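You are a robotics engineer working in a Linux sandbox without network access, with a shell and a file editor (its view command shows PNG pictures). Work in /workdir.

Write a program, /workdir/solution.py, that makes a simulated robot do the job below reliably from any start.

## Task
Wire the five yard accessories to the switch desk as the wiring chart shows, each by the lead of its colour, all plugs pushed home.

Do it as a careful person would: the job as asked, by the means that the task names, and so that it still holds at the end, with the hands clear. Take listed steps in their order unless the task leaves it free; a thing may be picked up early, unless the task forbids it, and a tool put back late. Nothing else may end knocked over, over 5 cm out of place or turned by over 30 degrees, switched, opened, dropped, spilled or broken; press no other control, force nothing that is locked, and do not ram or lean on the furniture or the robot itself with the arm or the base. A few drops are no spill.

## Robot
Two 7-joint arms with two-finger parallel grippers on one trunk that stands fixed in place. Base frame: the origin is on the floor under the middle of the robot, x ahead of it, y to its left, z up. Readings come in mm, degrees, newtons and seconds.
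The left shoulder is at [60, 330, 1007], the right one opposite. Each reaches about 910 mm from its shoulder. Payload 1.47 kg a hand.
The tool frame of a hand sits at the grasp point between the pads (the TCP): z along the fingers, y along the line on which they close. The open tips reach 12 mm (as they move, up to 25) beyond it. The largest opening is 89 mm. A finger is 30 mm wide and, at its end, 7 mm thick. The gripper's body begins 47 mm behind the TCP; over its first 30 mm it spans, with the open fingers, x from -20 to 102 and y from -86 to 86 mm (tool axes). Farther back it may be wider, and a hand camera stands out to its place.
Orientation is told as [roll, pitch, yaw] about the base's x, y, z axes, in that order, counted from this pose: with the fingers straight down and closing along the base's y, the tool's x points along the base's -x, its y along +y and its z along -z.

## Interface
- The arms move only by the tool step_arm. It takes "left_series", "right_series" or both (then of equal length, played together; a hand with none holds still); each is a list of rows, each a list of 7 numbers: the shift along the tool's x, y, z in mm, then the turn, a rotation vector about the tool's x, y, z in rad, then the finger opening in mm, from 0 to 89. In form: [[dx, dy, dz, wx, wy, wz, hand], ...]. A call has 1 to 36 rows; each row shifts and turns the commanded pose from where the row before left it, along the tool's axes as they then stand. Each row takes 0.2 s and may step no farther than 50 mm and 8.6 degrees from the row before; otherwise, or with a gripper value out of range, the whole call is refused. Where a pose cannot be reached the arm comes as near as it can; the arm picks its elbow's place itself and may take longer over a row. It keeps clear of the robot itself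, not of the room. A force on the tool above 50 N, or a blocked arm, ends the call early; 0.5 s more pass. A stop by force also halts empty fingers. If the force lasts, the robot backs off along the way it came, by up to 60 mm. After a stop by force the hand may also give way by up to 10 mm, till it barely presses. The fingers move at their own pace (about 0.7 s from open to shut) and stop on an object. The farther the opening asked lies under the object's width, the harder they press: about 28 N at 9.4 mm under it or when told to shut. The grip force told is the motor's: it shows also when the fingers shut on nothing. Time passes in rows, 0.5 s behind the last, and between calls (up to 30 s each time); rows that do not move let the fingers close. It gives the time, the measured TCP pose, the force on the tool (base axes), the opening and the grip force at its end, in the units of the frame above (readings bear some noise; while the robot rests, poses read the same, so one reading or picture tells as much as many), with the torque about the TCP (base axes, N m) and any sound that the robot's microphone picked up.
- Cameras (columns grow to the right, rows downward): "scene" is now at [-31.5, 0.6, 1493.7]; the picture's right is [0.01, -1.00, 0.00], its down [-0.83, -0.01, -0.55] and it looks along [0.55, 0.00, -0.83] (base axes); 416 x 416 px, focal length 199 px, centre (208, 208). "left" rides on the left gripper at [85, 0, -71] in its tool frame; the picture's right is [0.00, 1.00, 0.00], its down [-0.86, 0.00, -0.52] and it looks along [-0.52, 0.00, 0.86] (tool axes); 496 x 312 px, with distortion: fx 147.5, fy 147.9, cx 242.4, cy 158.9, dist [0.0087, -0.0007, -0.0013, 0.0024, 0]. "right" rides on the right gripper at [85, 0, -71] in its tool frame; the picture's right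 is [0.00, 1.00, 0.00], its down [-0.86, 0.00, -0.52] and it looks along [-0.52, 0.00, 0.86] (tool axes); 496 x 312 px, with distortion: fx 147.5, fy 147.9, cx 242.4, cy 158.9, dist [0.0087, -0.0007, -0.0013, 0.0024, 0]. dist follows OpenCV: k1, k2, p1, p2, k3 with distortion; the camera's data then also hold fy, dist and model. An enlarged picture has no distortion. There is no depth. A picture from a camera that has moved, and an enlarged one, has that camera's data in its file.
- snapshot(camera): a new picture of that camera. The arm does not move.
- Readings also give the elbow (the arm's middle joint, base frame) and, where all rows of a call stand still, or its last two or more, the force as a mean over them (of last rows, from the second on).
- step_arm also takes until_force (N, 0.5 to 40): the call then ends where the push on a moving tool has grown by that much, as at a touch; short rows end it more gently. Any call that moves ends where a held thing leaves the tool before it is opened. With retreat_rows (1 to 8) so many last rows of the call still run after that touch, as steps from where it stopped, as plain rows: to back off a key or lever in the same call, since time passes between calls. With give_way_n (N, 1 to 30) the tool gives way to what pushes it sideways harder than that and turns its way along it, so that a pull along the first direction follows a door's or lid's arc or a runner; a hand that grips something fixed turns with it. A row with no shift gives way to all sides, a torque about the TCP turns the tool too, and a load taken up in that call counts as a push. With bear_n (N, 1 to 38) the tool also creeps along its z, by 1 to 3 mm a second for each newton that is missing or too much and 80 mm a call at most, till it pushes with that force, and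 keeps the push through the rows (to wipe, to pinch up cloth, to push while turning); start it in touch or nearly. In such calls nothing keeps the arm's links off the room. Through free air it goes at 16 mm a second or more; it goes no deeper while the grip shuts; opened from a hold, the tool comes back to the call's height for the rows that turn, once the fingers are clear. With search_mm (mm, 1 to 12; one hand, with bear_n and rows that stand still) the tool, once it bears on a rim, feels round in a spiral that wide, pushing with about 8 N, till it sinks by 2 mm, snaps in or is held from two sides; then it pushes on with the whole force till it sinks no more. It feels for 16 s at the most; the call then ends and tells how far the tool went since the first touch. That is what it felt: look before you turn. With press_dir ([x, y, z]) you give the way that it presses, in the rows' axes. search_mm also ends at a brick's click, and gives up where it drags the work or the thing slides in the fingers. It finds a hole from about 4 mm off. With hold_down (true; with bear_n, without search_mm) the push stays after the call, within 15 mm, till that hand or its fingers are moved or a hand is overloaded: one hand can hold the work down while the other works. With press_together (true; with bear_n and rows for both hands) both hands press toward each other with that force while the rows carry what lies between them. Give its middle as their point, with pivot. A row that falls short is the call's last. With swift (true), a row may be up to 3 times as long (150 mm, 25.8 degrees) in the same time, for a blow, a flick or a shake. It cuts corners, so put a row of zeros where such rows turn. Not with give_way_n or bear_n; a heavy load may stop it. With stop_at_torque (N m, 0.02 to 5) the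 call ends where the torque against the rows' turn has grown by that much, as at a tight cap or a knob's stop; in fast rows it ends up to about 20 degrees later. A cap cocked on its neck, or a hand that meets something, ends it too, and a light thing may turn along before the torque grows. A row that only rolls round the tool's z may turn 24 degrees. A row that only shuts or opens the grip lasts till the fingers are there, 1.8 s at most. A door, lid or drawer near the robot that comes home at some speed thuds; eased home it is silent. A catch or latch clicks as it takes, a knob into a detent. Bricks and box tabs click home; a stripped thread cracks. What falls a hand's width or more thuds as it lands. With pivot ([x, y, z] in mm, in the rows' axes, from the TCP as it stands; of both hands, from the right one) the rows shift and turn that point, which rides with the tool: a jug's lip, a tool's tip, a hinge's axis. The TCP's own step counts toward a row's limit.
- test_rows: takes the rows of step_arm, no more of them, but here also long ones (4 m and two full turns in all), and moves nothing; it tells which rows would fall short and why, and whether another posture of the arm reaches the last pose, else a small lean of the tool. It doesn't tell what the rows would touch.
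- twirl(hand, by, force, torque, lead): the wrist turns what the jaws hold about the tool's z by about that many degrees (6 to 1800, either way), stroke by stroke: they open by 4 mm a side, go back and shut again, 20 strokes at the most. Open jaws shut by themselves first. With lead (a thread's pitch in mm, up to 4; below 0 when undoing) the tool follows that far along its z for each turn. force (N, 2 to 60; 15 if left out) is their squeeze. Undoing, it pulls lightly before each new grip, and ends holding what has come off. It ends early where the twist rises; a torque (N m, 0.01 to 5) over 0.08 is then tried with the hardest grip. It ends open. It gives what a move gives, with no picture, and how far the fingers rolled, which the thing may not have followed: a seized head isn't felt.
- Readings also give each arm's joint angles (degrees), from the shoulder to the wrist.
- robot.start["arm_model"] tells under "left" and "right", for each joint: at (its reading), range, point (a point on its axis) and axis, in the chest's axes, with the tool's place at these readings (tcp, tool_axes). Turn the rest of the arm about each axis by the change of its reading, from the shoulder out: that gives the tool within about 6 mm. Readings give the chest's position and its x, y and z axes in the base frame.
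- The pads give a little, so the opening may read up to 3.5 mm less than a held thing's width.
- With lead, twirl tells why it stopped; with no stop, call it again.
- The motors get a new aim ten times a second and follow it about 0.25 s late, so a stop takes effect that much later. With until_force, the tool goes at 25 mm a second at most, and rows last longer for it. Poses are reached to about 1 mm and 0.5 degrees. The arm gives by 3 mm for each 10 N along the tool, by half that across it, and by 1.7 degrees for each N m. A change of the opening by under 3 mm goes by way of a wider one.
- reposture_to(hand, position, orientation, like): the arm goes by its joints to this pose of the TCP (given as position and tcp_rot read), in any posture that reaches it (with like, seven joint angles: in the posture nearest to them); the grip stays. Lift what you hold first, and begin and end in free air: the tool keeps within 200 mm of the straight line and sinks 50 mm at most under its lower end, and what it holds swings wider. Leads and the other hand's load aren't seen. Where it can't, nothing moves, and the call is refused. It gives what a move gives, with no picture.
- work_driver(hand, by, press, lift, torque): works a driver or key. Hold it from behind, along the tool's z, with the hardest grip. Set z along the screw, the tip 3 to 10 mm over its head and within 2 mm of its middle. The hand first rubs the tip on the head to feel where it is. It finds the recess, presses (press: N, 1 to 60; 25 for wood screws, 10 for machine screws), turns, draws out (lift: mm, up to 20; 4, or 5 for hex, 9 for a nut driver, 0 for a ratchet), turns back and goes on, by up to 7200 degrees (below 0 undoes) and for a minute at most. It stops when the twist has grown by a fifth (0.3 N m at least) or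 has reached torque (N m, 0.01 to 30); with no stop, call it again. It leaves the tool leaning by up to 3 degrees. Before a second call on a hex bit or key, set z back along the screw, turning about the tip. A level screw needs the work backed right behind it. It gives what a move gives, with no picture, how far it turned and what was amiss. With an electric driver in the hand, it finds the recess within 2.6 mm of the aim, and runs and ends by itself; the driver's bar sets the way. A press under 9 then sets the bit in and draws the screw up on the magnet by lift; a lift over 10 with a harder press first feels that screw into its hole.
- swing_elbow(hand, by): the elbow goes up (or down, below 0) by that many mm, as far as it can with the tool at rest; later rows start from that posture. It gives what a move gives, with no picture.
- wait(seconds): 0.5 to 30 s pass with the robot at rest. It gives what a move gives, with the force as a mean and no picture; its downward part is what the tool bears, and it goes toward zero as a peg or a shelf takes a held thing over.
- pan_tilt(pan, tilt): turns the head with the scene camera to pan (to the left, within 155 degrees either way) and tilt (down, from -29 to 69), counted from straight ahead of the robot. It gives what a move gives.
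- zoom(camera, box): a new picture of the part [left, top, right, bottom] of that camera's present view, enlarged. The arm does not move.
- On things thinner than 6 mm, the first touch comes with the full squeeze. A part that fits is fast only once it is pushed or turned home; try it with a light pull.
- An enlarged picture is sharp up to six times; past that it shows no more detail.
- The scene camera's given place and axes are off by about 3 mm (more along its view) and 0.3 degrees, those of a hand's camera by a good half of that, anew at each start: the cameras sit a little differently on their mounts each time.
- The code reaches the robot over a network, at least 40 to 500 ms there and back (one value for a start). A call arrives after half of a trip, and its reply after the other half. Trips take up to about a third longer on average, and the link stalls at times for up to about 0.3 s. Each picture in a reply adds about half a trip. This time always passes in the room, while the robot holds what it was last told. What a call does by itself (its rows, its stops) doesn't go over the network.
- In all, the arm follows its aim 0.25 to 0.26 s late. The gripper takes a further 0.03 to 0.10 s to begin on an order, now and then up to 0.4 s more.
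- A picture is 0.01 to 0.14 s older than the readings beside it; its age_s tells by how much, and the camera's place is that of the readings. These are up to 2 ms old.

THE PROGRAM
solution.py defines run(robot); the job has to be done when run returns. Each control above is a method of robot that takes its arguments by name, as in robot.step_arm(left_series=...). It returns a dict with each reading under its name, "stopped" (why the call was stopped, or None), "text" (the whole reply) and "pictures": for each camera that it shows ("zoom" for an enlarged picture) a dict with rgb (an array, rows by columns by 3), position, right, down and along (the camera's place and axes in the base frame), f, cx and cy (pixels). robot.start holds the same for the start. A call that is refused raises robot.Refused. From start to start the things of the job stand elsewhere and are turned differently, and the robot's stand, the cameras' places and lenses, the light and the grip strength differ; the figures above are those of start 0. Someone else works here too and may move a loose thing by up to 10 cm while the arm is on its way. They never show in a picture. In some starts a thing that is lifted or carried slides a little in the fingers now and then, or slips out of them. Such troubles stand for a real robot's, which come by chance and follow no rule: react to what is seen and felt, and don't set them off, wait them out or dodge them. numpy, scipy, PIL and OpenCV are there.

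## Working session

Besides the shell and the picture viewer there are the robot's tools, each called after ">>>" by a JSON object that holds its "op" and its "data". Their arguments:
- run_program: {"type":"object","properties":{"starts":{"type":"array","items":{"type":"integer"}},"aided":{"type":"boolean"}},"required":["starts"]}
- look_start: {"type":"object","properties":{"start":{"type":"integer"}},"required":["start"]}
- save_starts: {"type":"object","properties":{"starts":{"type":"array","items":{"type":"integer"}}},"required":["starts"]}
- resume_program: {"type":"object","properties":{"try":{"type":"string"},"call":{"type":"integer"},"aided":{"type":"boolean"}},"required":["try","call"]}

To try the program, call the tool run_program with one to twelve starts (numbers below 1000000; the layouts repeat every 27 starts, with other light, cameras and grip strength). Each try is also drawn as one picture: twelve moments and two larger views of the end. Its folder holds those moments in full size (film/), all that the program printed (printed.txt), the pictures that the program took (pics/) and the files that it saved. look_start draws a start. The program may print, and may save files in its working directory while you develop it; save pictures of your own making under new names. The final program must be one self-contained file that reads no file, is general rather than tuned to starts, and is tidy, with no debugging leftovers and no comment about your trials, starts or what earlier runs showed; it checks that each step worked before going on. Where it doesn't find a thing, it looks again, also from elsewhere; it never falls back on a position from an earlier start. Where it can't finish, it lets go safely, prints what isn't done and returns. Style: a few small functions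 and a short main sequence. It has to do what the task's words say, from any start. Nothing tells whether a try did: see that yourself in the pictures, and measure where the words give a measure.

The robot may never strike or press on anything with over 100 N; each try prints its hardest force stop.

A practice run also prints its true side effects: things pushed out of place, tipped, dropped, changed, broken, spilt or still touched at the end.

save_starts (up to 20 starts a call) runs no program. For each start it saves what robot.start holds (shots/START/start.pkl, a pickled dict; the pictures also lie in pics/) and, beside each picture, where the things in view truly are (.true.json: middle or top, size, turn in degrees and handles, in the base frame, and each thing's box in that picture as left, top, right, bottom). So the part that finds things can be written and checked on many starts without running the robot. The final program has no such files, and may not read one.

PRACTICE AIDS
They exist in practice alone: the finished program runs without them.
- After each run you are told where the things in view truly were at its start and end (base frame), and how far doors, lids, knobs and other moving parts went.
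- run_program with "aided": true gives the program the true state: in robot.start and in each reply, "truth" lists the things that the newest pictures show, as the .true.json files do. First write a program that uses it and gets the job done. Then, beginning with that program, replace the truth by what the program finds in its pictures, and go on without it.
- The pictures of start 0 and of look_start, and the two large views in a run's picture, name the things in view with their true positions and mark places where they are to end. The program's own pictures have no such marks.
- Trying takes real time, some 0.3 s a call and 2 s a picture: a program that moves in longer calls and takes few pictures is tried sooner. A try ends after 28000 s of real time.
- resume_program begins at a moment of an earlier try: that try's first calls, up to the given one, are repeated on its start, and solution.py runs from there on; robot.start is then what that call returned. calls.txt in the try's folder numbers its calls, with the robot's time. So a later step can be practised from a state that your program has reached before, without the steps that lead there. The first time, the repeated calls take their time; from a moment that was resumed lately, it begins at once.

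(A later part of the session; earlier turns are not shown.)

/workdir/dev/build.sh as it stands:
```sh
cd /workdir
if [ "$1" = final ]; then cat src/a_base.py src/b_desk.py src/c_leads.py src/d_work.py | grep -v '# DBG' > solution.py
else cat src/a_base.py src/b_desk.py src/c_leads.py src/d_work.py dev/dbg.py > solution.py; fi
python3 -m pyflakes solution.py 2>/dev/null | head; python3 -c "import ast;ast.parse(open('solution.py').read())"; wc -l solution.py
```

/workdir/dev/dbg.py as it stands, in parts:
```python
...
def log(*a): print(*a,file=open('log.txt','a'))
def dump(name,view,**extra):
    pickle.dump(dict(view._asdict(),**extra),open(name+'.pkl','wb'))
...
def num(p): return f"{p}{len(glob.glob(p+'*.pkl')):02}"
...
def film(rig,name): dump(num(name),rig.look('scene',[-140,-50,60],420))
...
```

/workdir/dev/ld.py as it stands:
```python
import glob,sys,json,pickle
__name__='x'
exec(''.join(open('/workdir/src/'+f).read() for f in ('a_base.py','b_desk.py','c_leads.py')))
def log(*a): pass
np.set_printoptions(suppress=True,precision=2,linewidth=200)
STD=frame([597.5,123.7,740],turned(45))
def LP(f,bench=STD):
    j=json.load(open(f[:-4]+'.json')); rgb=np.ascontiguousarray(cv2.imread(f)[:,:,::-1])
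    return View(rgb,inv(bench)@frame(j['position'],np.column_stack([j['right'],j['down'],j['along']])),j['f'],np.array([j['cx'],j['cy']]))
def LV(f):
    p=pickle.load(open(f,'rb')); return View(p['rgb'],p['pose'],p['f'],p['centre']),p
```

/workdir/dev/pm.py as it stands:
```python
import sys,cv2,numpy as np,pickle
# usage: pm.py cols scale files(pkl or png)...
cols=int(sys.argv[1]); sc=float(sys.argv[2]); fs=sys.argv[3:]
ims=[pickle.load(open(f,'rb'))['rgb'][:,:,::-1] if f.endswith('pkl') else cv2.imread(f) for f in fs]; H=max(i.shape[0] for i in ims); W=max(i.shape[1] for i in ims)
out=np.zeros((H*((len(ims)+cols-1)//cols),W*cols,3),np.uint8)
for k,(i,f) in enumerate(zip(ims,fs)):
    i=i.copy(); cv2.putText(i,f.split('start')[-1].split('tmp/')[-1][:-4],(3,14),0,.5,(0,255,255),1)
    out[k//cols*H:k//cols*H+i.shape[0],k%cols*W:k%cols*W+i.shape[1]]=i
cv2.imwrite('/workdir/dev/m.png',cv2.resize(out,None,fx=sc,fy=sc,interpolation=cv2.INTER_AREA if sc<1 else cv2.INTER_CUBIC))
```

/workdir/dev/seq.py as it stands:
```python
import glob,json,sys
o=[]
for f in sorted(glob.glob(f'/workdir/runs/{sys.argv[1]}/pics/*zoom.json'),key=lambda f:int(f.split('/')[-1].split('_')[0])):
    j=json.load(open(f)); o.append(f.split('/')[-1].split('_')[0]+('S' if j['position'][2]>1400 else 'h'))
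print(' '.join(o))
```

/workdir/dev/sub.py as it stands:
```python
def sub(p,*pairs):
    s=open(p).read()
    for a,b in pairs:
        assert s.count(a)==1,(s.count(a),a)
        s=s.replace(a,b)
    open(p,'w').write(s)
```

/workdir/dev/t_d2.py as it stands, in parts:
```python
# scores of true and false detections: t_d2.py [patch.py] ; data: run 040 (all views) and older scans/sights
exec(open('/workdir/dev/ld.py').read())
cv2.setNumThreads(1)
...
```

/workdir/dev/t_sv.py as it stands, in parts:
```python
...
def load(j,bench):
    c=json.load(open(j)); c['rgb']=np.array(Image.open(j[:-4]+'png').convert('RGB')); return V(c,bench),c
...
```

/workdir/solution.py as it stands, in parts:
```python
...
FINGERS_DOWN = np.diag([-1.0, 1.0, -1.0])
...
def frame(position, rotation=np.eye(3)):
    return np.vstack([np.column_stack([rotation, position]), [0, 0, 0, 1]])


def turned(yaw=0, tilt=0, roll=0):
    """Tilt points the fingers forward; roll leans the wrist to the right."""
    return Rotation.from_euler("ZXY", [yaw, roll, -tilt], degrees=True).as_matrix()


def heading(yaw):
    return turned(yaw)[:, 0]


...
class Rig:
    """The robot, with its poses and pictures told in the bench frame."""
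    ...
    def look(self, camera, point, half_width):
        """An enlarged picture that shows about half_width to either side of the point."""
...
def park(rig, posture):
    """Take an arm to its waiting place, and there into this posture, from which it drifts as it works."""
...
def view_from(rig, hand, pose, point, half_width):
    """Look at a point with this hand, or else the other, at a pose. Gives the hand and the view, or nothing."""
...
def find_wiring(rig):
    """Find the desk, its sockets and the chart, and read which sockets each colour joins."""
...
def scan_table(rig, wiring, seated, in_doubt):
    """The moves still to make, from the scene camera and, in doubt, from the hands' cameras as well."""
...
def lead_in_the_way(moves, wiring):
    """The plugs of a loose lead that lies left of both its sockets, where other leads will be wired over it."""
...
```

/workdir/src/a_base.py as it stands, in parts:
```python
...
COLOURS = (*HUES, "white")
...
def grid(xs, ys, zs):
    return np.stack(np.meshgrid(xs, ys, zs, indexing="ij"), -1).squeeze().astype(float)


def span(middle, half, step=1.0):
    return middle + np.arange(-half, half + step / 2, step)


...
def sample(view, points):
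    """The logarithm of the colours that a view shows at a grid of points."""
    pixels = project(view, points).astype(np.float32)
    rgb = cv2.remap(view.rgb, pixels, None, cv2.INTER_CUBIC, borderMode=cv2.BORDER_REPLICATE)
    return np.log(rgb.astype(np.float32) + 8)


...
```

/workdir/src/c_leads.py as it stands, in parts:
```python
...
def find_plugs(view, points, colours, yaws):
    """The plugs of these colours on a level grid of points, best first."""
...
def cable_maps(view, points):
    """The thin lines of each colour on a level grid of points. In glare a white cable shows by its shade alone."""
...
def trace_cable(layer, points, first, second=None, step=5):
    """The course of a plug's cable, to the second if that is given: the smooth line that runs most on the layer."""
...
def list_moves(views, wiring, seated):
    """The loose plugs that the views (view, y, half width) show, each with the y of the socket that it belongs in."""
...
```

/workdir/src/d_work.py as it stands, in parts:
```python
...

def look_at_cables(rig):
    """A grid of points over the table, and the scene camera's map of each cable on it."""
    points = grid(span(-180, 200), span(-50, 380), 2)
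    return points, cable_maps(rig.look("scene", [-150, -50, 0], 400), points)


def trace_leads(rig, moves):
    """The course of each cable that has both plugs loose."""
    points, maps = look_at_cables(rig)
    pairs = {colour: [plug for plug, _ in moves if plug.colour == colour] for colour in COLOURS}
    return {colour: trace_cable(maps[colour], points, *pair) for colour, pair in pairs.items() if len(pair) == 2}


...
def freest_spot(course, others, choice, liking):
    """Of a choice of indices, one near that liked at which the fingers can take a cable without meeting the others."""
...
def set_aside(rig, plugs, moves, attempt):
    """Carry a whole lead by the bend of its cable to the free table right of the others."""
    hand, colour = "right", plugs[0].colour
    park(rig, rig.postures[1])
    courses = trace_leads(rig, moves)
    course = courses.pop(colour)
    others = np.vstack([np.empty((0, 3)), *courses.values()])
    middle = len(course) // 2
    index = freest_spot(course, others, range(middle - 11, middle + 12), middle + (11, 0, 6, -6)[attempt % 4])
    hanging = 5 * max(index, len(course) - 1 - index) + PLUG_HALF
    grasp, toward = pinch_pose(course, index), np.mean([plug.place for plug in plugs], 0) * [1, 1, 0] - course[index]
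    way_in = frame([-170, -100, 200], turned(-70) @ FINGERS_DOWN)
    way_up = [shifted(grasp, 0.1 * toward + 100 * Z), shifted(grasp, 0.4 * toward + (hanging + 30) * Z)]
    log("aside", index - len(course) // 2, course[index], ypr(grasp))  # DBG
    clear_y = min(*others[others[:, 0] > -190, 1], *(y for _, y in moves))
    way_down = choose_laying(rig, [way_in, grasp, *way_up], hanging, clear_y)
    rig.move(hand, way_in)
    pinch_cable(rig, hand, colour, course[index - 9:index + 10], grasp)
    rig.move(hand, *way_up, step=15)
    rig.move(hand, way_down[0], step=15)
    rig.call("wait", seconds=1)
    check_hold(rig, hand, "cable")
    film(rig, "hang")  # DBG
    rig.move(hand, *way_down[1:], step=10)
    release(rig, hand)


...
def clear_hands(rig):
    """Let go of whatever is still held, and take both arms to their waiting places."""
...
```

>>> {"op": "run_program", "data": {"starts": [1105,1096,1094,1091,1099,1083], "aided": false}}

```text
start 1105: the program ran to its end; ended at 605 s after 364 calls; force stops 0; side effects: none; picture: runs/041_start1105/film.png
truly, at the start (base frame, mm): red lead middle [502.0, -118.0, 744.0]; red plug middle [581.0, -43.0, 746.0], turned 122.0 degrees; red plug middle [612.0, -82.0, 746.0], turned 122.0 degrees; yellow lead middle [367.0, 40.0, 743.0]; yellow plug middle [447.0, 121.0, 746.0], turned 122.0 degrees; yellow plug middle [475.0, 77.0, 746.0], turned 122.0 degrees; green lead middle [710.0, -178.0, 743.0]; green plug middle [734.0, -67.0, 746.0], turned 155.0 degrees; green plug middle [781.0, -90.0, 746.0], turned 155.0 degrees; blue lead middle [488.0, -44.0, 744.0]; blue plug middle [551.0, 51.0, 746.0], turned 136.0 degrees; blue plug middle [586.0, 15.0, 746.0], turned 125.0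 degrees; white lead middle [274.0, 131.0, 742.0]; white plug middle [363.0, 201.0, 746.0], turned 115.0 degrees; white plug middle [385.0, 154.0, 746.0], turned 115.0 degrees; door lever middle [361.0, 519.0, 1021.0], turned to -0.0 degrees (shut 0.0, open 40.0)
truly, at the end (base frame, mm): red lead middle [542.0, 31.0, 754.0]; red plug middle [535.0, 168.0, 768.0], turned 135.0 degrees; red plug middle [696.0, 7.0, 768.0], turned 135.0 degrees; yellow lead middle [426.0, 133.0, 752.0]; yellow plug middle [438.0, 265.0, 768.0], turned 135.0 degrees; yellow plug middle [562.0, 142.0, 768.0], turned 135.0 degrees; green lead middle [594.0, -29.0, 752.0]; green plug middle [588.0, 115.0, 768.0], turned 135.0 degrees; green plug middle [738.0, -35.0, 767.0], turned 135.0 degrees; blue lead middle [483.0, 103.0, 754.0]; blue plug middle [481.0, 222.0, 768.0], turned 135.0 degrees; blue plug middle [615.0, 88.0, 768.0], turned 135.0 degrees; white lead middle [645.0, -72.0, 764.0]; white plug middle [642.0, 61.0, 768.0], turned -46.0 degrees; white plug middle [781.0, -78.0, 768.0], turned -47.0 degrees; door lever middle [361.0, 519.0, 1021.0], turned to -0.0 degrees (shut 0.0, open 40.0)
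truly, parts that move: door lever turns from 0 (shut) to 40 (open) degrees: -0 at the start, -0 to -0 on the way, -0 at the end
All five leads are wired and pushed home.

start 1096: the program ran to its end; ended at 655 s after 353 calls; force stops 0; side effects: none; picture: runs/041_start1096/film.png
truly, at the start (base frame, mm): red lead middle [584.0, -1.0, 745.0]; red plug middle [627.0, 103.0, 746.0], turned 138.0 degrees; red plug middle [671.0, 74.0, 747.0], turned 142.0 degrees; yellow lead middle [405.0, 229.0, 743.0]; yellow plug middle [473.0, 320.0, 746.0], turned 130.0 degrees; yellow plug middle [506.0, 280.0, 746.0], turned 130.0 degrees; green lead middle [606.0, -9.0, 743.0]; green plug middle [705.0, 47.0, 746.0], turned 106.0 degrees; green plug middle [720.0, -3.0, 746.0], turned 106.0 degrees; blue lead middle [537.0, 97.0, 743.0]; blue plug middle [560.0, 209.0, 746.0], turned 155.0 degrees; blue plug middle [607.0, 187.0, 746.0], turned 155.0 degrees; white lead middle [336.0, 283.0, 743.0]; white plug middle [387.0, 385.0, 746.0], turned 140.0 degrees; white plug middle [427.0, 351.0, 746.0], turned 140.0 degrees; door lever middle [361.0, 660.0, 1021.0], turned to -0.0 degrees (shut 0.0, open 40.0)
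truly, at the end (base frame, mm): red lead middle [573.0, 182.0, 762.0]; red plug middle [535.0, 310.0, 768.0], turned 135.0 degrees; red plug middle [696.0, 149.0, 768.0], turned 135.0 degrees; yellow lead middle [428.0, 271.0, 753.0]; yellow plug middle [439.0, 406.0, 768.0], turned 135.0 degrees; yellow plug middle [562.0, 283.0, 768.0], turned 135.0 degrees; green lead middle [604.0, 142.0, 762.0]; green plug middle [588.0, 256.0, 768.0], turned 135.0 degrees; green plug middle [738.0, 106.0, 768.0], turned -65.0 degrees; blue lead middle [476.0, 226.0, 752.0]; blue plug middle [481.0, 364.0, 768.0], turned 135.0 degrees; blue plug middle [615.0, 229.0, 768.0], turned 135.0 degrees; white lead middle [642.0, 61.0, 755.0]; white plug middle [642.0, 202.0, 768.0], turned 135.0 degrees; white plug middle [781.0, 63.0, 768.0], turned 136.0 degrees; door lever middle [361.0, 660.0, 1021.0], turned to -0.0 degrees (shut 0.0, open 40.0)
truly, parts that move: door lever turns from 0 (shut) to 40 (open) degrees: -0 at the start, -0 to -0 on the way, -0 at the end
All five leads are wired and pushed home.

start 1094: the program ran to its end; ended at 1044 s after 475 calls; force stops 0; side effects: none; picture: runs/041_start1094/film.png
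truly, at the start (base frame, mm): red lead middle [276.0, -294.0, 743.0]; red plug middle [381.0, -332.0, 746.0], turned 62.0 degrees; red plug middle [357.0, -376.0, 746.0], turned 56.0 degrees; yellow lead middle [305.0, -139.0, 743.0]; yellow plug middle [419.0, -138.0, 746.0], turned 78.0 degrees; yellow plug middle [407.0, -189.0, 746.0], turned 77.0 degrees; green lead middle [339.0, -511.0, 743.0]; green plug middle [452.0, -505.0, 746.0], turned 80.0 degrees; green plug middle [443.0, -556.0, 746.0], turned 80.0 degrees; blue lead middle [317.0, -240.0, 744.0]; blue plug middle [431.0, -231.0, 746.0], turned 83.0 degrees; blue plug middle [423.0, -283.0, 746.0], turned 79.0 degrees; white lead middle [292.0, -128.0, 745.0]; white plug middle [370.0, -44.0, 746.0], turned 126.0 degrees; white plug middle [397.0, -86.0, 747.0], turned 124.0 degrees; door lever middle [622.0, 211.0, 1021.0], turned to -0.0 degrees (shut 0.0, open 40.0)
truly, at the end (base frame, mm): red lead middle [402.0, -273.0, 754.0]; red plug middle [497.0, -159.0, 768.0], turned 90.0 degrees; red plug middle [497.0, -387.0, 768.0], turned 90.0 degrees; yellow lead middle [394.0, -111.0, 752.0]; yellow plug middle [497.0, -23.0, 768.0], turned 90.0 degrees; yellow plug middle [497.0, -197.0, 768.0], turned 90.0 degrees; green lead middle [399.0, -340.0, 754.0]; green plug middle [497.0, -235.0, 768.0], turned 90.0 degrees; green plug middle [497.0, -447.0, 768.0], turned 90.0 degrees; blue lead middle [396.0, -179.0, 753.0]; blue plug middle [497.0, -83.0, 768.0], turned 90.0 degrees; blue plug middle [497.0, -273.0, 768.0], turned 90.0 degrees; white lead middle [397.0, -409.0, 754.0]; white plug middle [497.0, -311.0, 768.0], turned 90.0 degrees; white plug middle [497.0, -507.0, 768.0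], turned 90.0 degrees
truly, parts that move: door lever turns from 0 (shut) to 40 (open) degrees: -0 at the start, -0 to -0 on the way, -0 at the end
All five leads are wired and pushed home.

start 1091: the program ran to its end; ended at 608 s after 341 calls; force stops 0; side effects: none; picture: runs/041_start1091/film.png
truly, at the start (base frame, mm): red lead middle [517.0, -142.0, 743.0]; red plug middle [582.0, -49.0, 746.0], turned 132.0 degrees; red plug middle [616.0, -88.0, 747.0], turned 132.0 degrees; yellow lead middle [414.0, 33.0, 743.0]; yellow plug middle [450.0, 142.0, 746.0], turned 149.0 degrees; yellow plug middle [494.0, 114.0, 746.0], turned 149.0 degrees; green lead middle [628.0, -96.0, 743.0]; green plug middle [686.0, 2.0, 746.0], turned 136.0 degrees; green plug middle [724.0, -34.0, 746.0], turned 136.0 degrees; blue lead middle [493.0, -54.0, 743.0]; blue plug middle [519.0, 57.0, 746.0], turned 154.0 degrees; blue plug middle [566.0, 34.0, 746.0], turned 154.0 degrees; white lead middle [388.0, 127.0, 743.0]; white plug middle [437.0, 224.0, 746.0], turned 149.0 degrees; white plug middle [482.0, 197.0, 746.0], turned 149.0 degrees; door lever middle [361.0, 519.0, 1021.0], turned to -0.0 degrees (shut 0.0, open 40.0)
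truly, at the end (base frame, mm): red lead middle [547.0, 21.0, 755.0]; red plug middle [535.0, 168.0, 768.0], turned 135.0 degrees; red plug middle [696.0, 7.0, 768.0], turned 135.0 degrees; yellow lead middle [427.0, 130.0, 752.0]; yellow plug middle [439.0, 265.0, 768.0], turned 135.0 degrees; yellow plug middle [561.0, 142.0, 768.0], turned 135.0 degrees; green lead middle [595.0, -30.0, 753.0]; green plug middle [588.0, 115.0, 768.0], turned 135.0 degrees; blue lead middle [477.0, 84.0, 753.0]; blue plug middle [481.0, 222.0, 768.0], turned 135.0 degrees; blue plug middle [615.0, 88.0, 768.0], turned 135.0 degrees; white lead middle [636.0, -73.0, 754.0]; white plug middle [642.0, 61.0, 768.0], turned 135.0 degrees; white plug middle [781.0, -78.0, 768.0], turned 136.0 degrees; door lever middle [361.0, 519.0, 1021.0], turned to -0.0 degrees (shut 0.0, open 40.0); door middle [157.0, 723.0, 999.0], turned to 0.0 degrees (shut 0.0, open 100.0)
truly, parts that move: door lever turns from 0 (shut) to 40 (open) degrees: -0 at the start, -0 to -0 on the way, -0 at the end; door turns from 0 (shut) to 100 (open) degrees: 0 at the start, 0 to 0 on the way, 0 at the end
All five leads are wired and pushed home.

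start 1099: the program ran to its end; ended at 1787 s after 877 calls; force stops 0; side effects: none; picture: runs/041_start1099/film.png
truly, at the start (base frame, mm): red lead middle [578.0, -65.0, 743.0]; red plug middle [631.0, 36.0, 746.0], turned 139.0 degrees; red plug middle [670.0, 1.0, 746.0], turned 139.0 degrees; yellow lead middle [370.0, 34.0, 743.0]; yellow plug middle [448.0, 118.0, 746.0], turned 124.0 degrees; yellow plug middle [477.0, 74.0, 746.0], turned 125.0 degrees; green lead middle [580.0, -219.0, 742.0]; green plug middle [644.0, -125.0, 746.0], turned 132.0 degrees; green plug middle [679.0, -163.0, 746.0], turned 132.0 degrees; blue lead middle [477.0, -60.0, 743.0]; blue plug middle [524.0, 44.0, 746.0], turned 143.0 degrees; blue plug middle [565.0, 13.0, 746.0], turned 143.0 degrees; white lead middle [338.0, 39.0, 743.0]; white plug middle [354.0, 153.0, 746.0], turned 158.0 degrees; white plug middle [402.0, 133.0, 747.0], turned 158.0 degrees; door lever middle [361.0, 519.0, 1021.0], turned to -0.0 degrees (shut 0.0, open 40.0)
truly, at the end (base frame, mm): red lead middle [547.0, 50.0, 758.0]; red plug middle [535.0, 168.0, 768.0], turned 135.0 degrees; red plug middle [696.0, 7.0, 768.0], turned 135.0 degrees; yellow lead middle [434.0, 125.0, 751.0]; yellow plug middle [439.0, 264.0, 767.0], turned 136.0 degrees; yellow plug middle [562.0, 142.0, 768.0], turned 135.0 degrees; green lead middle [598.0, -33.0, 753.0]; green plug middle [589.0, 114.0, 768.0], turned 138.0 degrees; green plug middle [738.0, -35.0, 768.0], turned 135.0 degrees; blue lead middle [478.0, 83.0, 752.0]; blue plug middle [481.0, 222.0, 768.0], turned 135.0 degrees; blue plug middle [615.0, 87.0, 767.0], turned 136.0 degrees; white lead middle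 [641.0, -78.0, 763.0]; white plug middle [642.0, 61.0, 767.0], turned 38.0 degrees; white plug middle [781.0, -78.0, 768.0], turned 135.0 degrees; door lever middle [361.0, 519.0, 1021.0], turned to -0.0 degrees (shut 0.0, open 40.0)
truly, parts that move: door lever turns from 0 (shut) to 40 (open) degrees: -0 at the start, -0 to -0 on the way, -0 at the end
Trying again: the fingers did not get down beside the plug.
Trying again: the fingers did not get down beside the plug.
Trying again: the fingers did not get down beside the plug.
Trying again: the fingers did not get down beside the plug.
Trying again: the fingers did not get down beside the plug.
Trying again: the fingers did not get down beside the plug.
Trying again: the fingers did not get down beside the plug.
All five leads are wired and pushed home.

start 1083: the program ran to its end; ended at 592 s after 323 calls; force stops 0; side effects: none; picture: runs/041_start1083/film.png
truly, at the start (base frame, mm): red lead middle [520.0, 51.0, 743.0]; red plug middle [620.0, 105.0, 746.0], turned 105.0 degrees; red plug middle [634.0, 55.0, 746.0], turned 109.0 degrees; yellow lead middle [370.0, 134.0, 743.0]; yellow plug middle [406.0, 241.0, 746.0], turned 148.0 degrees; yellow plug middle [451.0, 214.0, 746.0], turned 148.0 degrees; green lead middle [620.0, -30.0, 743.0]; green plug middle [708.0, 43.0, 746.0], turned 116.0 degrees; green plug middle [731.0, -4.0, 746.0], turned 116.0 degrees; blue lead middle [508.0, 65.0, 744.0]; blue plug middle [547.0, 173.0, 746.0], turned 144.0 degrees; blue plug middle [589.0, 143.0, 747.0], turned 145.0 degrees; white lead middle [294.0, 248.0, 743.0]; white plug middle [368.0, 335.0, 746.0], turned 127.0 degrees; white plug middle [399.0, 294.0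, 746.0], turned 127.0 degrees; door lever middle [326.0, 625.0, 1021.0], turned to -0.0 degrees (shut 0.0, open 40.0)
truly, at the end (base frame, mm): red lead middle [511.0, 135.0, 754.0]; red plug middle [499.0, 274.0, 767.0], turned 135.0 degrees; red plug middle [661.0, 113.0, 768.0], turned 135.0 degrees; yellow lead middle [392.0, 237.0, 751.0]; yellow plug middle [403.0, 371.0, 768.0], turned 135.0 degrees; yellow plug middle [526.0, 248.0, 768.0], turned 135.0 degrees; green lead middle [558.0, 77.0, 753.0]; green plug middle [553.0, 221.0, 768.0], turned 135.0 degrees; blue lead middle [447.0, 202.0, 753.0]; blue plug middle [446.0, 328.0, 768.0], turned 135.0 degrees; blue plug middle [580.0, 194.0, 768.0], turned 135.0 degrees; white lead middle [605.0, 27.0, 753.0]; white plug middle [607.0, 167.0, 768.0], turned 135.0 degrees; white plug middle [745.0, 28.0, 767.0], turned 135.0 degrees; door lever middle [326.0, 625.0, 1021.0], turned to -0.0 degrees (shut 0.0, open 40.0); door middle [122.0, 829.0, 999.0], turned to 0.0 degrees (shut 0.0, open 100.0)
truly, parts that move: door lever turns from 0 (shut) to 40 (open) degrees: -0 at the start, -0 to -0 on the way, -0 at the end; door turns from 0 (shut) to 100 (open) degrees: 0 at the start, 0 to 0 on the way, 0 at the end
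All five leads are wired and pushed home.
```

```bash
cd /workdir; cat > dev/last.py <<'E'
# last.py run-prefix... : for each try, the end inspection pictures nearest to LAMP, desk socket 3 and BELL
import glob,json,sys,cv2,numpy as np
rows=[]
for d in sorted(sum((glob.glob(f'/workdir/runs/{a}*') for a in sys.argv[1:]),[])):
    fs=sorted(glob.glob(d+'/pics/*zoom.json'),key=lambda f:int(f.split('/')[-1].split('_')[0])); J=[json.load(open(f)) for f in fs]
    k=max(i for i,j in enumerate(J) if j['position'][2]>1400); fs,J=fs[k+1:][-10:],J[k+1:][-10:]
    o=np.argsort([j['position'][1] for j in J]); row=[]
    for i in (o[1],o[5],o[8]):
        im=cv2.resize(cv2.imread(fs[i][:-5]+'.png')[50:260,30:466],(212,102),interpolation=cv2.INTER_AREA); cv2.putText(im,d.split('start')[-1],(2,10),0,.4,(0,255,255),1); row.append(im)
    rows.append(np.hstack(row))
rows+=[rows[0]*0]*(len(rows)%2)
cv2.imwrite('/workdir/dev/m2.png',np.vstack([np.hstack(rows[i:i+2]) for i in range(0,len(rows),2)]))
E
python3 dev/last.py 041 035_start22; python3 dev/seq.py 041_start1099
```

```text
011h 016h 021h 029h 035h 040h 043S 044S 045S 046S 047S 051h 056h 061h 066h 070S 076h 093S 094S 099h 103h 108h 112h 123h 131S 132S 136h 140h 146h 151h 161h 168S 169S 173h 177h 183h 187h 189S 198h 209S 210S 213h 218h 223h 227h 238h 253h 257S 258S 262h 266h 271h 275h 281h 290S 291S 295h 299h 303h 307h 313h 331h 336S 337S 340h 344h 348h 353h 358h 374h 377S 378S 381h 385h 390h 394h 399h 414h 418S 419S 422h 426h 431h 435h 442h 444h 446h 456S 457S 460h 464h 468h 472h 478h 480h 482h 487S 488S 491h 495h 499h 503h 509h 511h 513h 519S 520S 523h 528h 532h 536h 543h 545h 552S 553S 557h 561h 565h 569h 571S 579h 590S 591S 594h 598h 603h 607h 609S 618h 628S 629S 632h 636h 641h 645h 651h 666h 669S 670S 673h 677h 681h 685h 691h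 707h 710S 711S 714h 718h 722h 726h 736h 738h 740h 756h 760S 761S 764h 768h 773h 777h 783h 785h 787h 804h 808S 809S 812h 816h 820h 824h 830h 846h 850S 851S 854h 858h 862h 866h 876h 892h 898h 907h 909h 911h 913h 915h 917h 923h 930h 932h 934h
```

View /workdir/dev/m2.png

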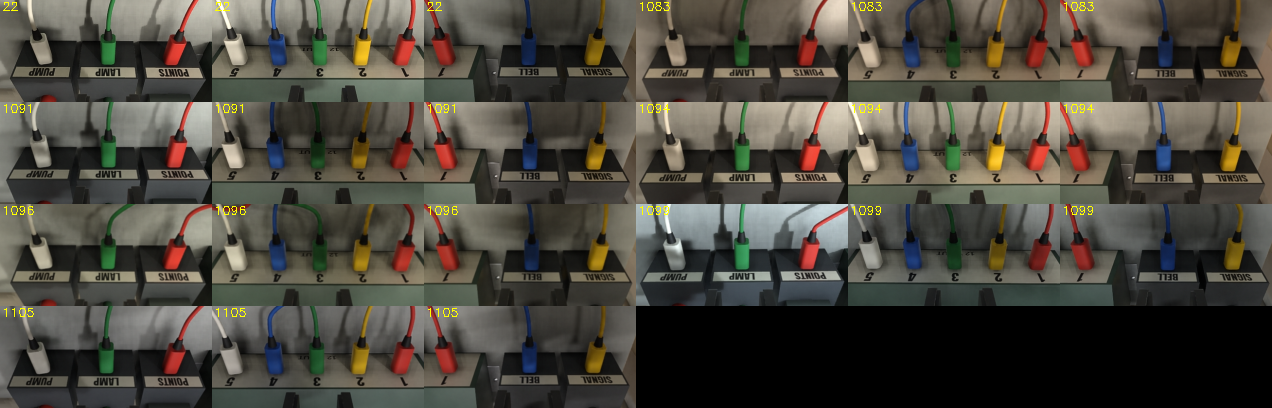

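```bash
cd /workdir; a=runs/041_start1099/pics; python3 dev/pm.py 4 0.76 $a/{046,047,093,094,131,189,209,290,419,456,571,628}_zoom.png
```

```text
(no output)
```

View /workdir/dev/m.png

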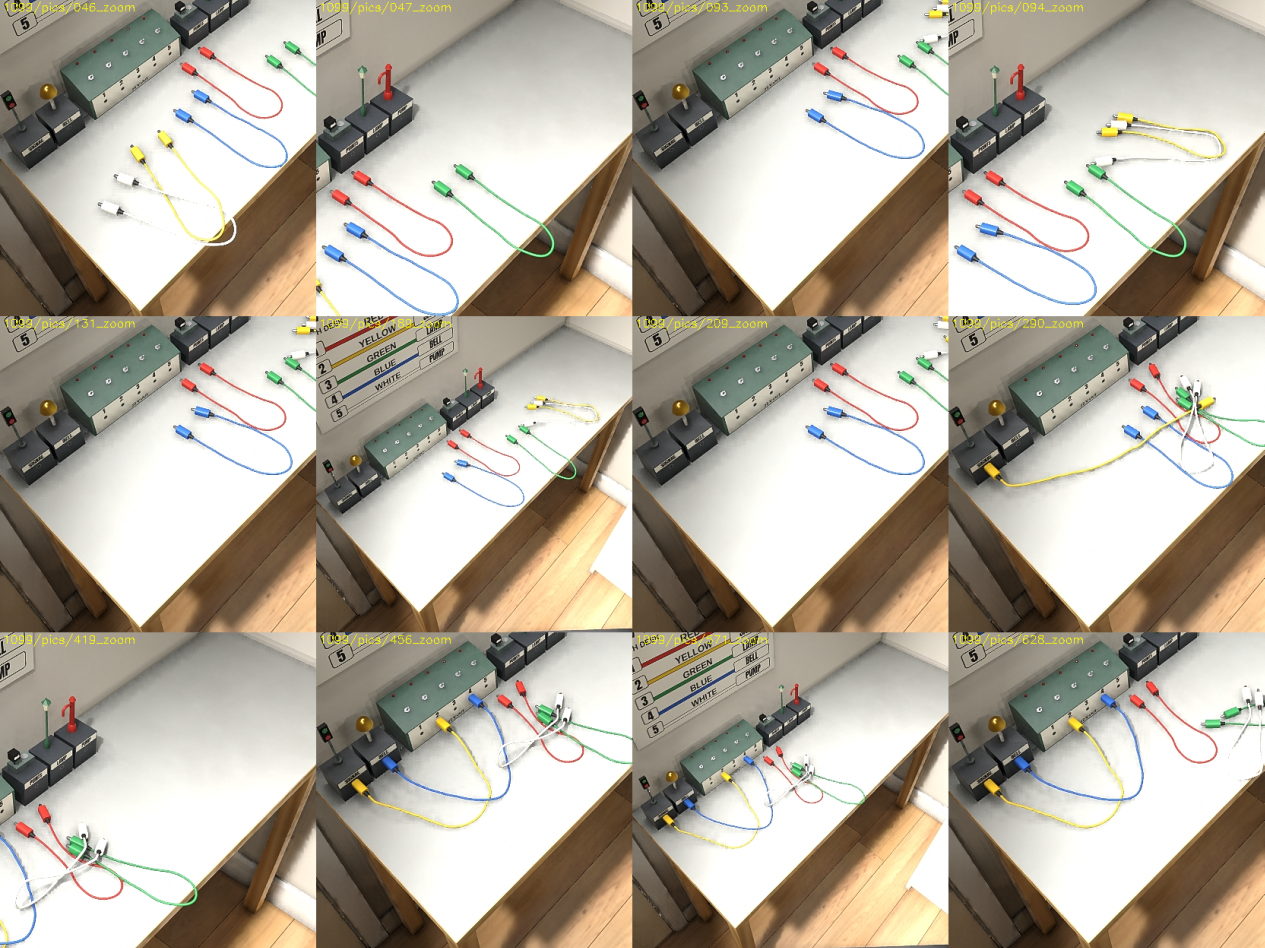

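```bash
cd /workdir; cat > /tmp/t.py <<'E'
exec(open('/workdir/dev/ld.py').read()); exec(open('src/d_work.py').read())
W=dict(red=[76,-152],yellow=[212,38],green=[0,-212],blue=[152,-38],white=[-76,-272])
ims=[]
for run,a,b,c,h in (('041_start1099',46,47,70,76),('032_start19',45,46,47,53)):
    L=lambda n:LP(f'runs/{run}/pics/{n:03}_zoom.png')
    moves=list_moves([(L(a),90,200),(L(b),-290,200)],W,{})
    P=grid(span(-180,200),span(-50,380),2); M=cable_maps(L(c),P)
    C={k:trace_cable(M[k],P,*pr) for k in COLOURS for pr in [[p for p,_ in moves if p.colour==k]] if len(pr)==2}
    print(list(C))
    Q=grid(span(-220,110,.5),span(110,110,.5),2)
    for v in (L(c),L(h)):
        im=np.ascontiguousarray(np.clip(np.exp(sample(v,Q))-8,0,255)[...,::-1].astype(np.uint8))
        px=lambda p:(int((p[1]-Q[0,0,1])*2),int((p[0]-Q[0,0,0])*2))
        for k,col in (('white',(255,0,255)),('yellow',(255,100,0))):
            for p in C.get(k,[]): cv2.circle(im,px(p),1,col,-1)
        if 'white' in C:
            co=C['white']; o=np.vstack([x for k,x in C.items() if k!='white']); m=len(co)//2
            i=freest_spot(co,o,range(m-11,m+12),m); cv2.circle(im,px(co[i]),9,(0,0,255),2); print(i-m,co[i])
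        ims.append(im)
cv2.imwrite('dev/m.png',np.vstack([np.hstack(ims[:2]),np.hstack(ims[2:])]))
E
python3 /tmp/t.py
```

```text
['red', 'yellow', 'green', 'blue']
['red', 'yellow', 'green', 'blue', 'white']
0 [-314.62   91.64    0.  ]
0 [-314.62   91.64    0.  ]
```

View /workdir/dev/m.png

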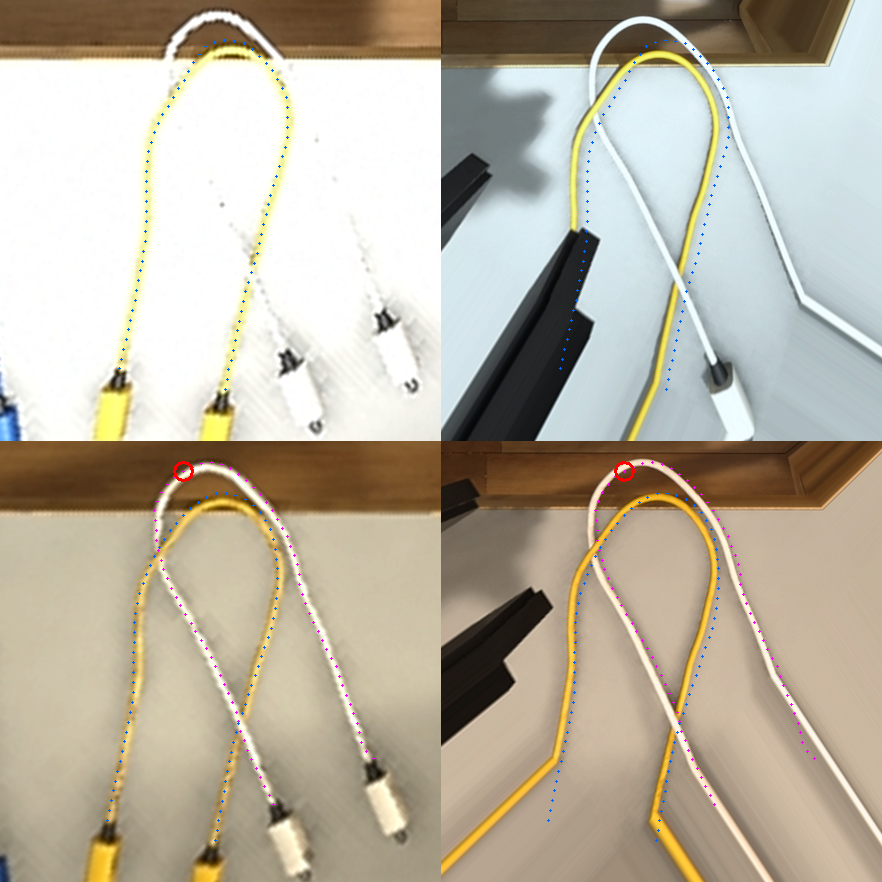

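```bash
cd /workdir; cat > /tmp/t.py <<'E'
exec(open('/workdir/dev/ld.py').read()); exec(open('src/d_work.py').read())
W=dict(red=[76,-152],yellow=[212,38],green=[0,-212],blue=[152,-38],white=[-76,-272])
ims=[]; sets=[]
for s in (16,109,146,140,116,124,122,138,119):
    sets.append((s,LV(f'runs/040_start{s}/all00.pkl')[0],LV(f'runs/040_start{s}/scan02.pkl')[0]))
L=lambda n:LP(f'runs/041_start1099/pics/{n:03}_zoom.png'); sets.append((1099,L(70),L(51)))
for s,sc,h in sets:
    pr=[p for p in find_plugs(h,grid(span(-100,80),span(170,90),6.5),['white'],range(-60,61,10))][:2]
    P=grid(span(-180,200),span(-50,380),2)
    Q=grid(span(-190,170),span(160,125),2); im=np.ascontiguousarray(np.clip(np.exp(sample(h,Q))-8,0,255)[...,::-1].astype(np.uint8))
    for v,col in ((sc,(255,0,255)),(h,(0,160,0))):
        for p in trace_cable(cable_maps(v,P)['white'],P,*pr): cv2.circle(im,(int(p[1]-Q[0,0,1]),int(p[0]-Q[0,0,0])),1,col,-1)
    cv2.putText(im,str(s),(2,335),0,.5,(0,0,255),1); ims.append(im)
cv2.imwrite('dev/m.png',np.vstack([np.hstack(ims[:5]),np.hstack(ims[5:])]))
E
python3 /tmp/t.py
```

```text
(no output)
```

View /workdir/dev/m.png

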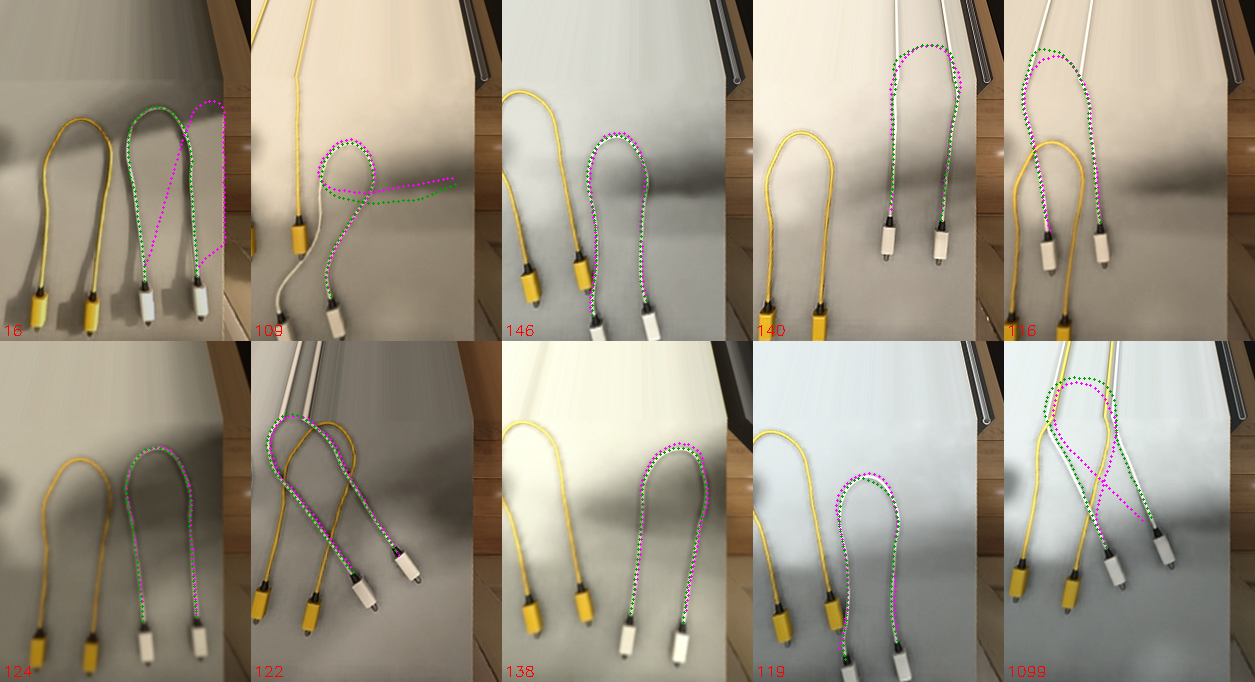

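```bash
cd /workdir; cat > /tmp/e.py <<'E'
exec(open('dev/sub.py').read())
sub('src/d_work.py',('''def look_at_cables(rig):
    """A grid of points over the table, and the scene camera's map of each cable on it."""
    points = grid(span(-180, 200), span(-50, 380), 2)
    return points, cable_maps(rig.look("scene", [-150, -50, 0], 400), points)


def trace_leads(rig, moves):
    """The course of each cable that has both plugs loose."""
    points, maps = look_at_cables(rig)
''','''def look_at_cables(rig, plugs):
    """A grid of points over the table and a map of each cable on it; that of these plugs as a hand sees it."""
    points, colour = grid(span(-180, 200), span(-50, 380), 2), plugs[0].colour
    maps = cable_maps(rig.look("scene", [-150, -50, 0], 400), points)
    middle = np.mean([plug.place - 110 * heading(plug.yaw) for plug in plugs], 0).clip(max=[-130, 220, 0])
    for yaw in (0, -45):
        for _, view in view_from(rig, "left", frame(middle + 230 * Z, turned(yaw) @ FINGERS_DOWN), middle, 330):
            dump(num("over"), view, middle=middle, plugs=[tuple(p) for p in plugs])  # DBG
            return points, {**maps, colour: cable_maps(view, points)[colour]}
    return points, maps


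def trace_leads(points, maps, moves):
    """The course of each cable that has both plugs loose."""
'''),('points, maps = look_at_cables(rig)\n','points, maps = look_at_cables(rig, [plug])\n'),
('''    park(rig, rig.postures[1])
    courses = trace_leads(rig, moves)
''','''    courses = trace_leads(*look_at_cables(rig, plugs), moves)
    park(rig, rig.postures[1])
'''))
E
python3 /tmp/e.py; bash dev/build.sh
cat > dev/x9.py <<'E'
def run(robot):
    rig=Rig(robot); wiring=find_wiring(rig)
    for k in range(1,4):
        moves=scan_table(rig,wiring,{},False); lead=lead_in_the_way(moves,wiring)
        if not lead: break
        try: set_aside(rig,lead,moves,k)
        except Trouble as t: log('TROUBLE',t)
        clear_hands(rig)
    film(rig,'end')
E
cat dev/x9.py >> solution.py
```

```text
1118 solution.py
```

>>> {"op": "run_program", "data": {"starts": [1099,19,16,122], "aided": true}}

```text
start 1099: the program ran to its end; ended at 158 s after 81 calls; force stops 0; side effects: none; picture: runs/042_start1099/film.png
truly, at the start (base frame, mm): red lead middle [578.0, -65.0, 743.0]; red plug middle [631.0, 36.0, 746.0], turned 139.0 degrees; red plug middle [670.0, 1.0, 746.0], turned 139.0 degrees; yellow lead middle [370.0, 34.0, 743.0]; yellow plug middle [448.0, 118.0, 746.0], turned 124.0 degrees; yellow plug middle [477.0, 74.0, 746.0], turned 125.0 degrees; green lead middle [580.0, -219.0, 742.0]; green plug middle [644.0, -125.0, 746.0], turned 132.0 degrees; green plug middle [679.0, -163.0, 746.0], turned 132.0 degrees; blue lead middle [477.0, -60.0, 743.0]; blue plug middle [524.0, 44.0, 746.0], turned 143.0 degrees; blue plug middle [565.0, 13.0, 746.0], turned 143.0 degrees; white lead middle [338.0, 39.0, 743.0]; white plug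 middle [354.0, 153.0, 746.0], turned 158.0 degrees; white plug middle [402.0, 133.0, 747.0], turned 158.0 degrees; door lever middle [361.0, 519.0, 1021.0], turned to -0.0 degrees (shut 0.0, open 40.0)
truly, at the end (base frame, mm): red lead middle [578.0, -65.0, 743.0]; red plug middle [631.0, 36.0, 746.0], turned 139.0 degrees; red plug middle [670.0, 1.0, 746.0], turned 139.0 degrees; yellow lead middle [392.0, 17.0, 743.0]; yellow plug middle [452.0, 117.0, 746.0], turned 139.0 degrees; yellow plug middle [478.0, 83.0, 746.0], turned 141.0 degrees; green lead middle [580.0, -219.0, 742.0]; green plug middle [644.0, -125.0, 746.0], turned 132.0 degrees; green plug middle [679.0, -163.0, 746.0], turned 132.0 degrees; blue lead middle [477.0, -60.0, 743.0]; blue plug middle [524.0, 44.0, 746.0], turned 143.0 degrees; blue plug middle [565.0, 13.0, 746.0], turned 143.0 degrees; white lead middle [748.0, -310.0, 745.0]; white plug middle [731.0, -200.0, 746.0], turned 164.0 degrees; white plug middle [780.0, -204.0, 746.0], turned -171.0 degrees; door lever middle [361.0, 519.0, 1021.0], turned to -0.0 degrees (shut 0.0, open 40.0)
truly, parts that move: door lever turns from 0 (shut) to 40 (open) degrees: -0 at the start, -0 to -0 on the way, -0 at the end

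start 19: the program ran to its end; ended at 156 s after 82 calls; force stops 0; side effects: none; picture: runs/042_start19/film.png
truly, at the start (base frame, mm): red lead middle [578.0, -65.0, 743.0]; red plug middle [631.0, 36.0, 746.0], turned 139.0 degrees; red plug middle [670.0, 1.0, 746.0], turned 139.0 degrees; yellow lead middle [370.0, 34.0, 743.0]; yellow plug middle [448.0, 118.0, 746.0], turned 124.0 degrees; yellow plug middle [477.0, 74.0, 746.0], turned 125.0 degrees; green lead middle [580.0, -219.0, 742.0]; green plug middle [644.0, -125.0, 746.0], turned 132.0 degrees; green plug middle [679.0, -163.0, 746.0], turned 132.0 degrees; blue lead middle [477.0, -60.0, 743.0]; blue plug middle [524.0, 44.0, 746.0], turned 143.0 degrees; blue plug middle [565.0, 13.0, 746.0], turned 143.0 degrees; white lead middle [338.0, 39.0, 743.0]; white plug middle [354.0, 153.0, 746.0], turned 158.0 degrees; white plug middle [402.0, 133.0, 747.0], turned 158.0 degrees; door lever middle [361.0, 519.0, 1021.0], turned to -0.0 degrees (shut 0.0, open 40.0)
truly, at the end (base frame, mm): red lead middle [578.0, -65.0, 743.0]; red plug middle [631.0, 36.0, 746.0], turned 139.0 degrees; red plug middle [670.0, 1.0, 746.0], turned 139.0 degrees; yellow lead middle [363.0, 43.0, 758.0]; yellow plug middle [442.0, 123.0, 746.0], turned 100.0 degrees; yellow plug middle [461.0, 85.0, 746.0], turned -158.0 degrees; green lead middle [580.0, -219.0, 742.0]; green plug middle [644.0, -125.0, 746.0], turned 132.0 degrees; green plug middle [679.0, -163.0, 746.0], turned 132.0 degrees; blue lead middle [477.0, -60.0, 743.0]; blue plug middle [524.0, 44.0, 746.0], turned 143.0 degrees; blue plug middle [565.0, 13.0, 746.0], turned 143.0 degrees; white lead middle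 [749.0, -313.0, 744.0]; white plug middle [722.0, -209.0, 746.0], turned 165.0 degrees; white plug middle [771.0, -200.0, 746.0], turned -166.0 degrees; door lever middle [361.0, 519.0, 1021.0], turned to -0.0 degrees (shut 0.0, open 40.0)
truly, parts that move: door lever turns from 0 (shut) to 40 (open) degrees: -0 at the start, -0 to -0 on the way, -0 at the end

start 16: the program ran to its end; ended at 248 s after 102 calls; force stops 0; side effects: none; picture: runs/042_start16/film.png
truly, at the start (base frame, mm): red lead middle [584.0, -1.0, 745.0]; red plug middle [627.0, 103.0, 746.0], turned 138.0 degrees; red plug middle [671.0, 74.0, 747.0], turned 142.0 degrees; yellow lead middle [405.0, 229.0, 743.0]; yellow plug middle [473.0, 320.0, 746.0], turned 130.0 degrees; yellow plug middle [506.0, 280.0, 746.0], turned 130.0 degrees; green lead middle [606.0, -9.0, 743.0]; green plug middle [705.0, 47.0, 746.0], turned 106.0 degrees; green plug middle [720.0, -3.0, 746.0], turned 106.0 degrees; blue lead middle [537.0, 97.0, 743.0]; blue plug middle [560.0, 209.0, 746.0], turned 155.0 degrees; blue plug middle [607.0, 187.0, 746.0], turned 155.0 degrees; white lead middle [336.0, 283.0, 743.0]; white plug middle [387.0, 385.0, 746.0], turned 140.0 degrees; white plug middle [427.0, 351.0, 746.0], turned 140.0 degrees; door lever middle [361.0, 660.0, 1021.0], turned to -0.0 degrees (shut 0.0, open 40.0)
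truly, at the end (base frame, mm): red lead middle [584.0, -1.0, 745.0]; red plug middle [627.0, 103.0, 746.0], turned 138.0 degrees; red plug middle [671.0, 74.0, 747.0], turned 142.0 degrees; yellow lead middle [405.0, 229.0, 743.0]; yellow plug middle [473.0, 320.0, 746.0], turned 130.0 degrees; yellow plug middle [506.0, 280.0, 746.0], turned 130.0 degrees; green lead middle [606.0, -9.0, 743.0]; green plug middle [705.0, 47.0, 746.0], turned 106.0 degrees; green plug middle [720.0, -3.0, 746.0], turned 106.0 degrees; blue lead middle [537.0, 97.0, 743.0]; blue plug middle [560.0, 209.0, 746.0], turned 155.0 degrees; blue plug middle [607.0, 187.0, 746.0], turned 155.0 degrees; white lead middle [742.0, -167.0, 744.0]; white plug middle [718.0, -60.0, 746.0], turned 165.0 degrees; white plug middle [774.0, -56.0, 746.0], turned -175.0 degrees; door lever middle [361.0, 660.0, 1021.0], turned to -0.0 degrees (shut 0.0, open 40.0)
truly, parts that move: door lever turns from 0 (shut) to 40 (open) degrees: -0 at the start, -0 to -0 on the way, -0 at the end

start 122: the program ran to its end; ended at 188 s after 81 calls; force stops 0; side effects: none; picture: runs/042_start122/film.png
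truly, at the start (base frame, mm): red lead middle [276.0, -294.0, 743.0]; red plug middle [381.0, -332.0, 746.0], turned 62.0 degrees; red plug middle [357.0, -376.0, 746.0], turned 56.0 degrees; yellow lead middle [305.0, -139.0, 743.0]; yellow plug middle [419.0, -138.0, 746.0], turned 78.0 degrees; yellow plug middle [407.0, -189.0, 746.0], turned 77.0 degrees; green lead middle [339.0, -511.0, 743.0]; green plug middle [452.0, -505.0, 746.0], turned 80.0 degrees; green plug middle [443.0, -556.0, 746.0], turned 80.0 degrees; blue lead middle [317.0, -240.0, 744.0]; blue plug middle [431.0, -231.0, 746.0], turned 83.0 degrees; blue plug middle [423.0, -283.0, 746.0], turned 79.0 degrees; white lead middle [292.0, -128.0, 745.0]; white plug middle [370.0, -44.0, 746.0], turned 126.0 degrees; white plug middle [397.0, -86.0, 747.0], turned 124.0 degrees; door lever middle [622.0, 211.0, 1021.0], turned to -0.0 degrees (shut 0.0, open 40.0)
truly, at the end (base frame, mm): red lead middle [276.0, -294.0, 743.0]; red plug middle [381.0, -332.0, 746.0], turned 62.0 degrees; red plug middle [357.0, -376.0, 746.0], turned 56.0 degrees; yellow lead middle [304.0, -144.0, 743.0]; yellow plug middle [419.0, -139.0, 746.0], turned 81.0 degrees; yellow plug middle [407.0, -189.0, 746.0], turned 77.0 degrees; green lead middle [339.0, -511.0, 743.0]; green plug middle [452.0, -505.0, 746.0], turned 80.0 degrees; green plug middle [443.0, -556.0, 746.0], turned 80.0 degrees; blue lead middle [317.0, -240.0, 744.0]; blue plug middle [431.0, -231.0, 746.0], turned 83.0 degrees; blue plug middle [423.0, -283.0, 746.0], turned 79.0 degrees; white lead middle [304.0, -688.0, 743.0]; white plug middle [359.0, -590.0, 746.0], turned 122.0 degrees; white plug middle [414.0, -641.0,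 746.0], turned 133.0 degrees
truly, parts that move: door lever turns from 0 (shut) to 40 (open) degrees: -0 at the start, -0 to -0 on the way, -0 at the end
```

```bash
cd /workdir; r=$(ls runs | tail -1 | cut -c1-3); for d in runs/${r}_*; do echo $d; grep -vE '^(scan|views|survey|align)' $d/log.txt | cut -c1-110; done; python3 dev/pm.py 4 0.64 runs/${r}_*/over00.pkl runs/${r}_*/hang00.pkl runs/${r}_*/end00.pkl
```

```text
runs/042_start1099
aside 0 [-315.2   89.2    0. ] [-57.9  -0.    0. ]
laying -125 -332.5991229873486 45 15
  bend 0.49 [1. 1. 0.]
  pinch [-314.3   91.4   27.3] 1.4
runs/042_start122
aside 0 [-277.5   60.     0. ] [-45.2  -0.    0. ]
laying -125 -380.1806507626772 45 15
  bend 0.71 [-2.  0.  0.]
  pinch [-278.1   61.2   24.3] 2.7
runs/042_start16
aside 0 [-251.9  187.     0. ] [-74.2  -0.    0. ]
laying -125 -331.82810428546884 45 15
  bend 0.62 [1. 1. 0.]
  pinch [-248.   189.1   26.5] 2.9
runs/042_start19
aside 0 [-318.9   90.3    0. ] [-62.7  -0.    0. ]
laying -125 -328.27234805805324 45 15
  bend 0.47 [2. 2. 0.]
  pinch [-316.2   93.1   27.3] 0.1
TROUBLE no single cable is between the fingers
aside -2 [-317.   106.7    0. ] [-77.7  -0.    0. ]
laying -125 -328.27234805805324 45 15
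  bend 0.28 [3. 1. 0.]
  pinch [-311.6  108.3   27.3] 1.2
```

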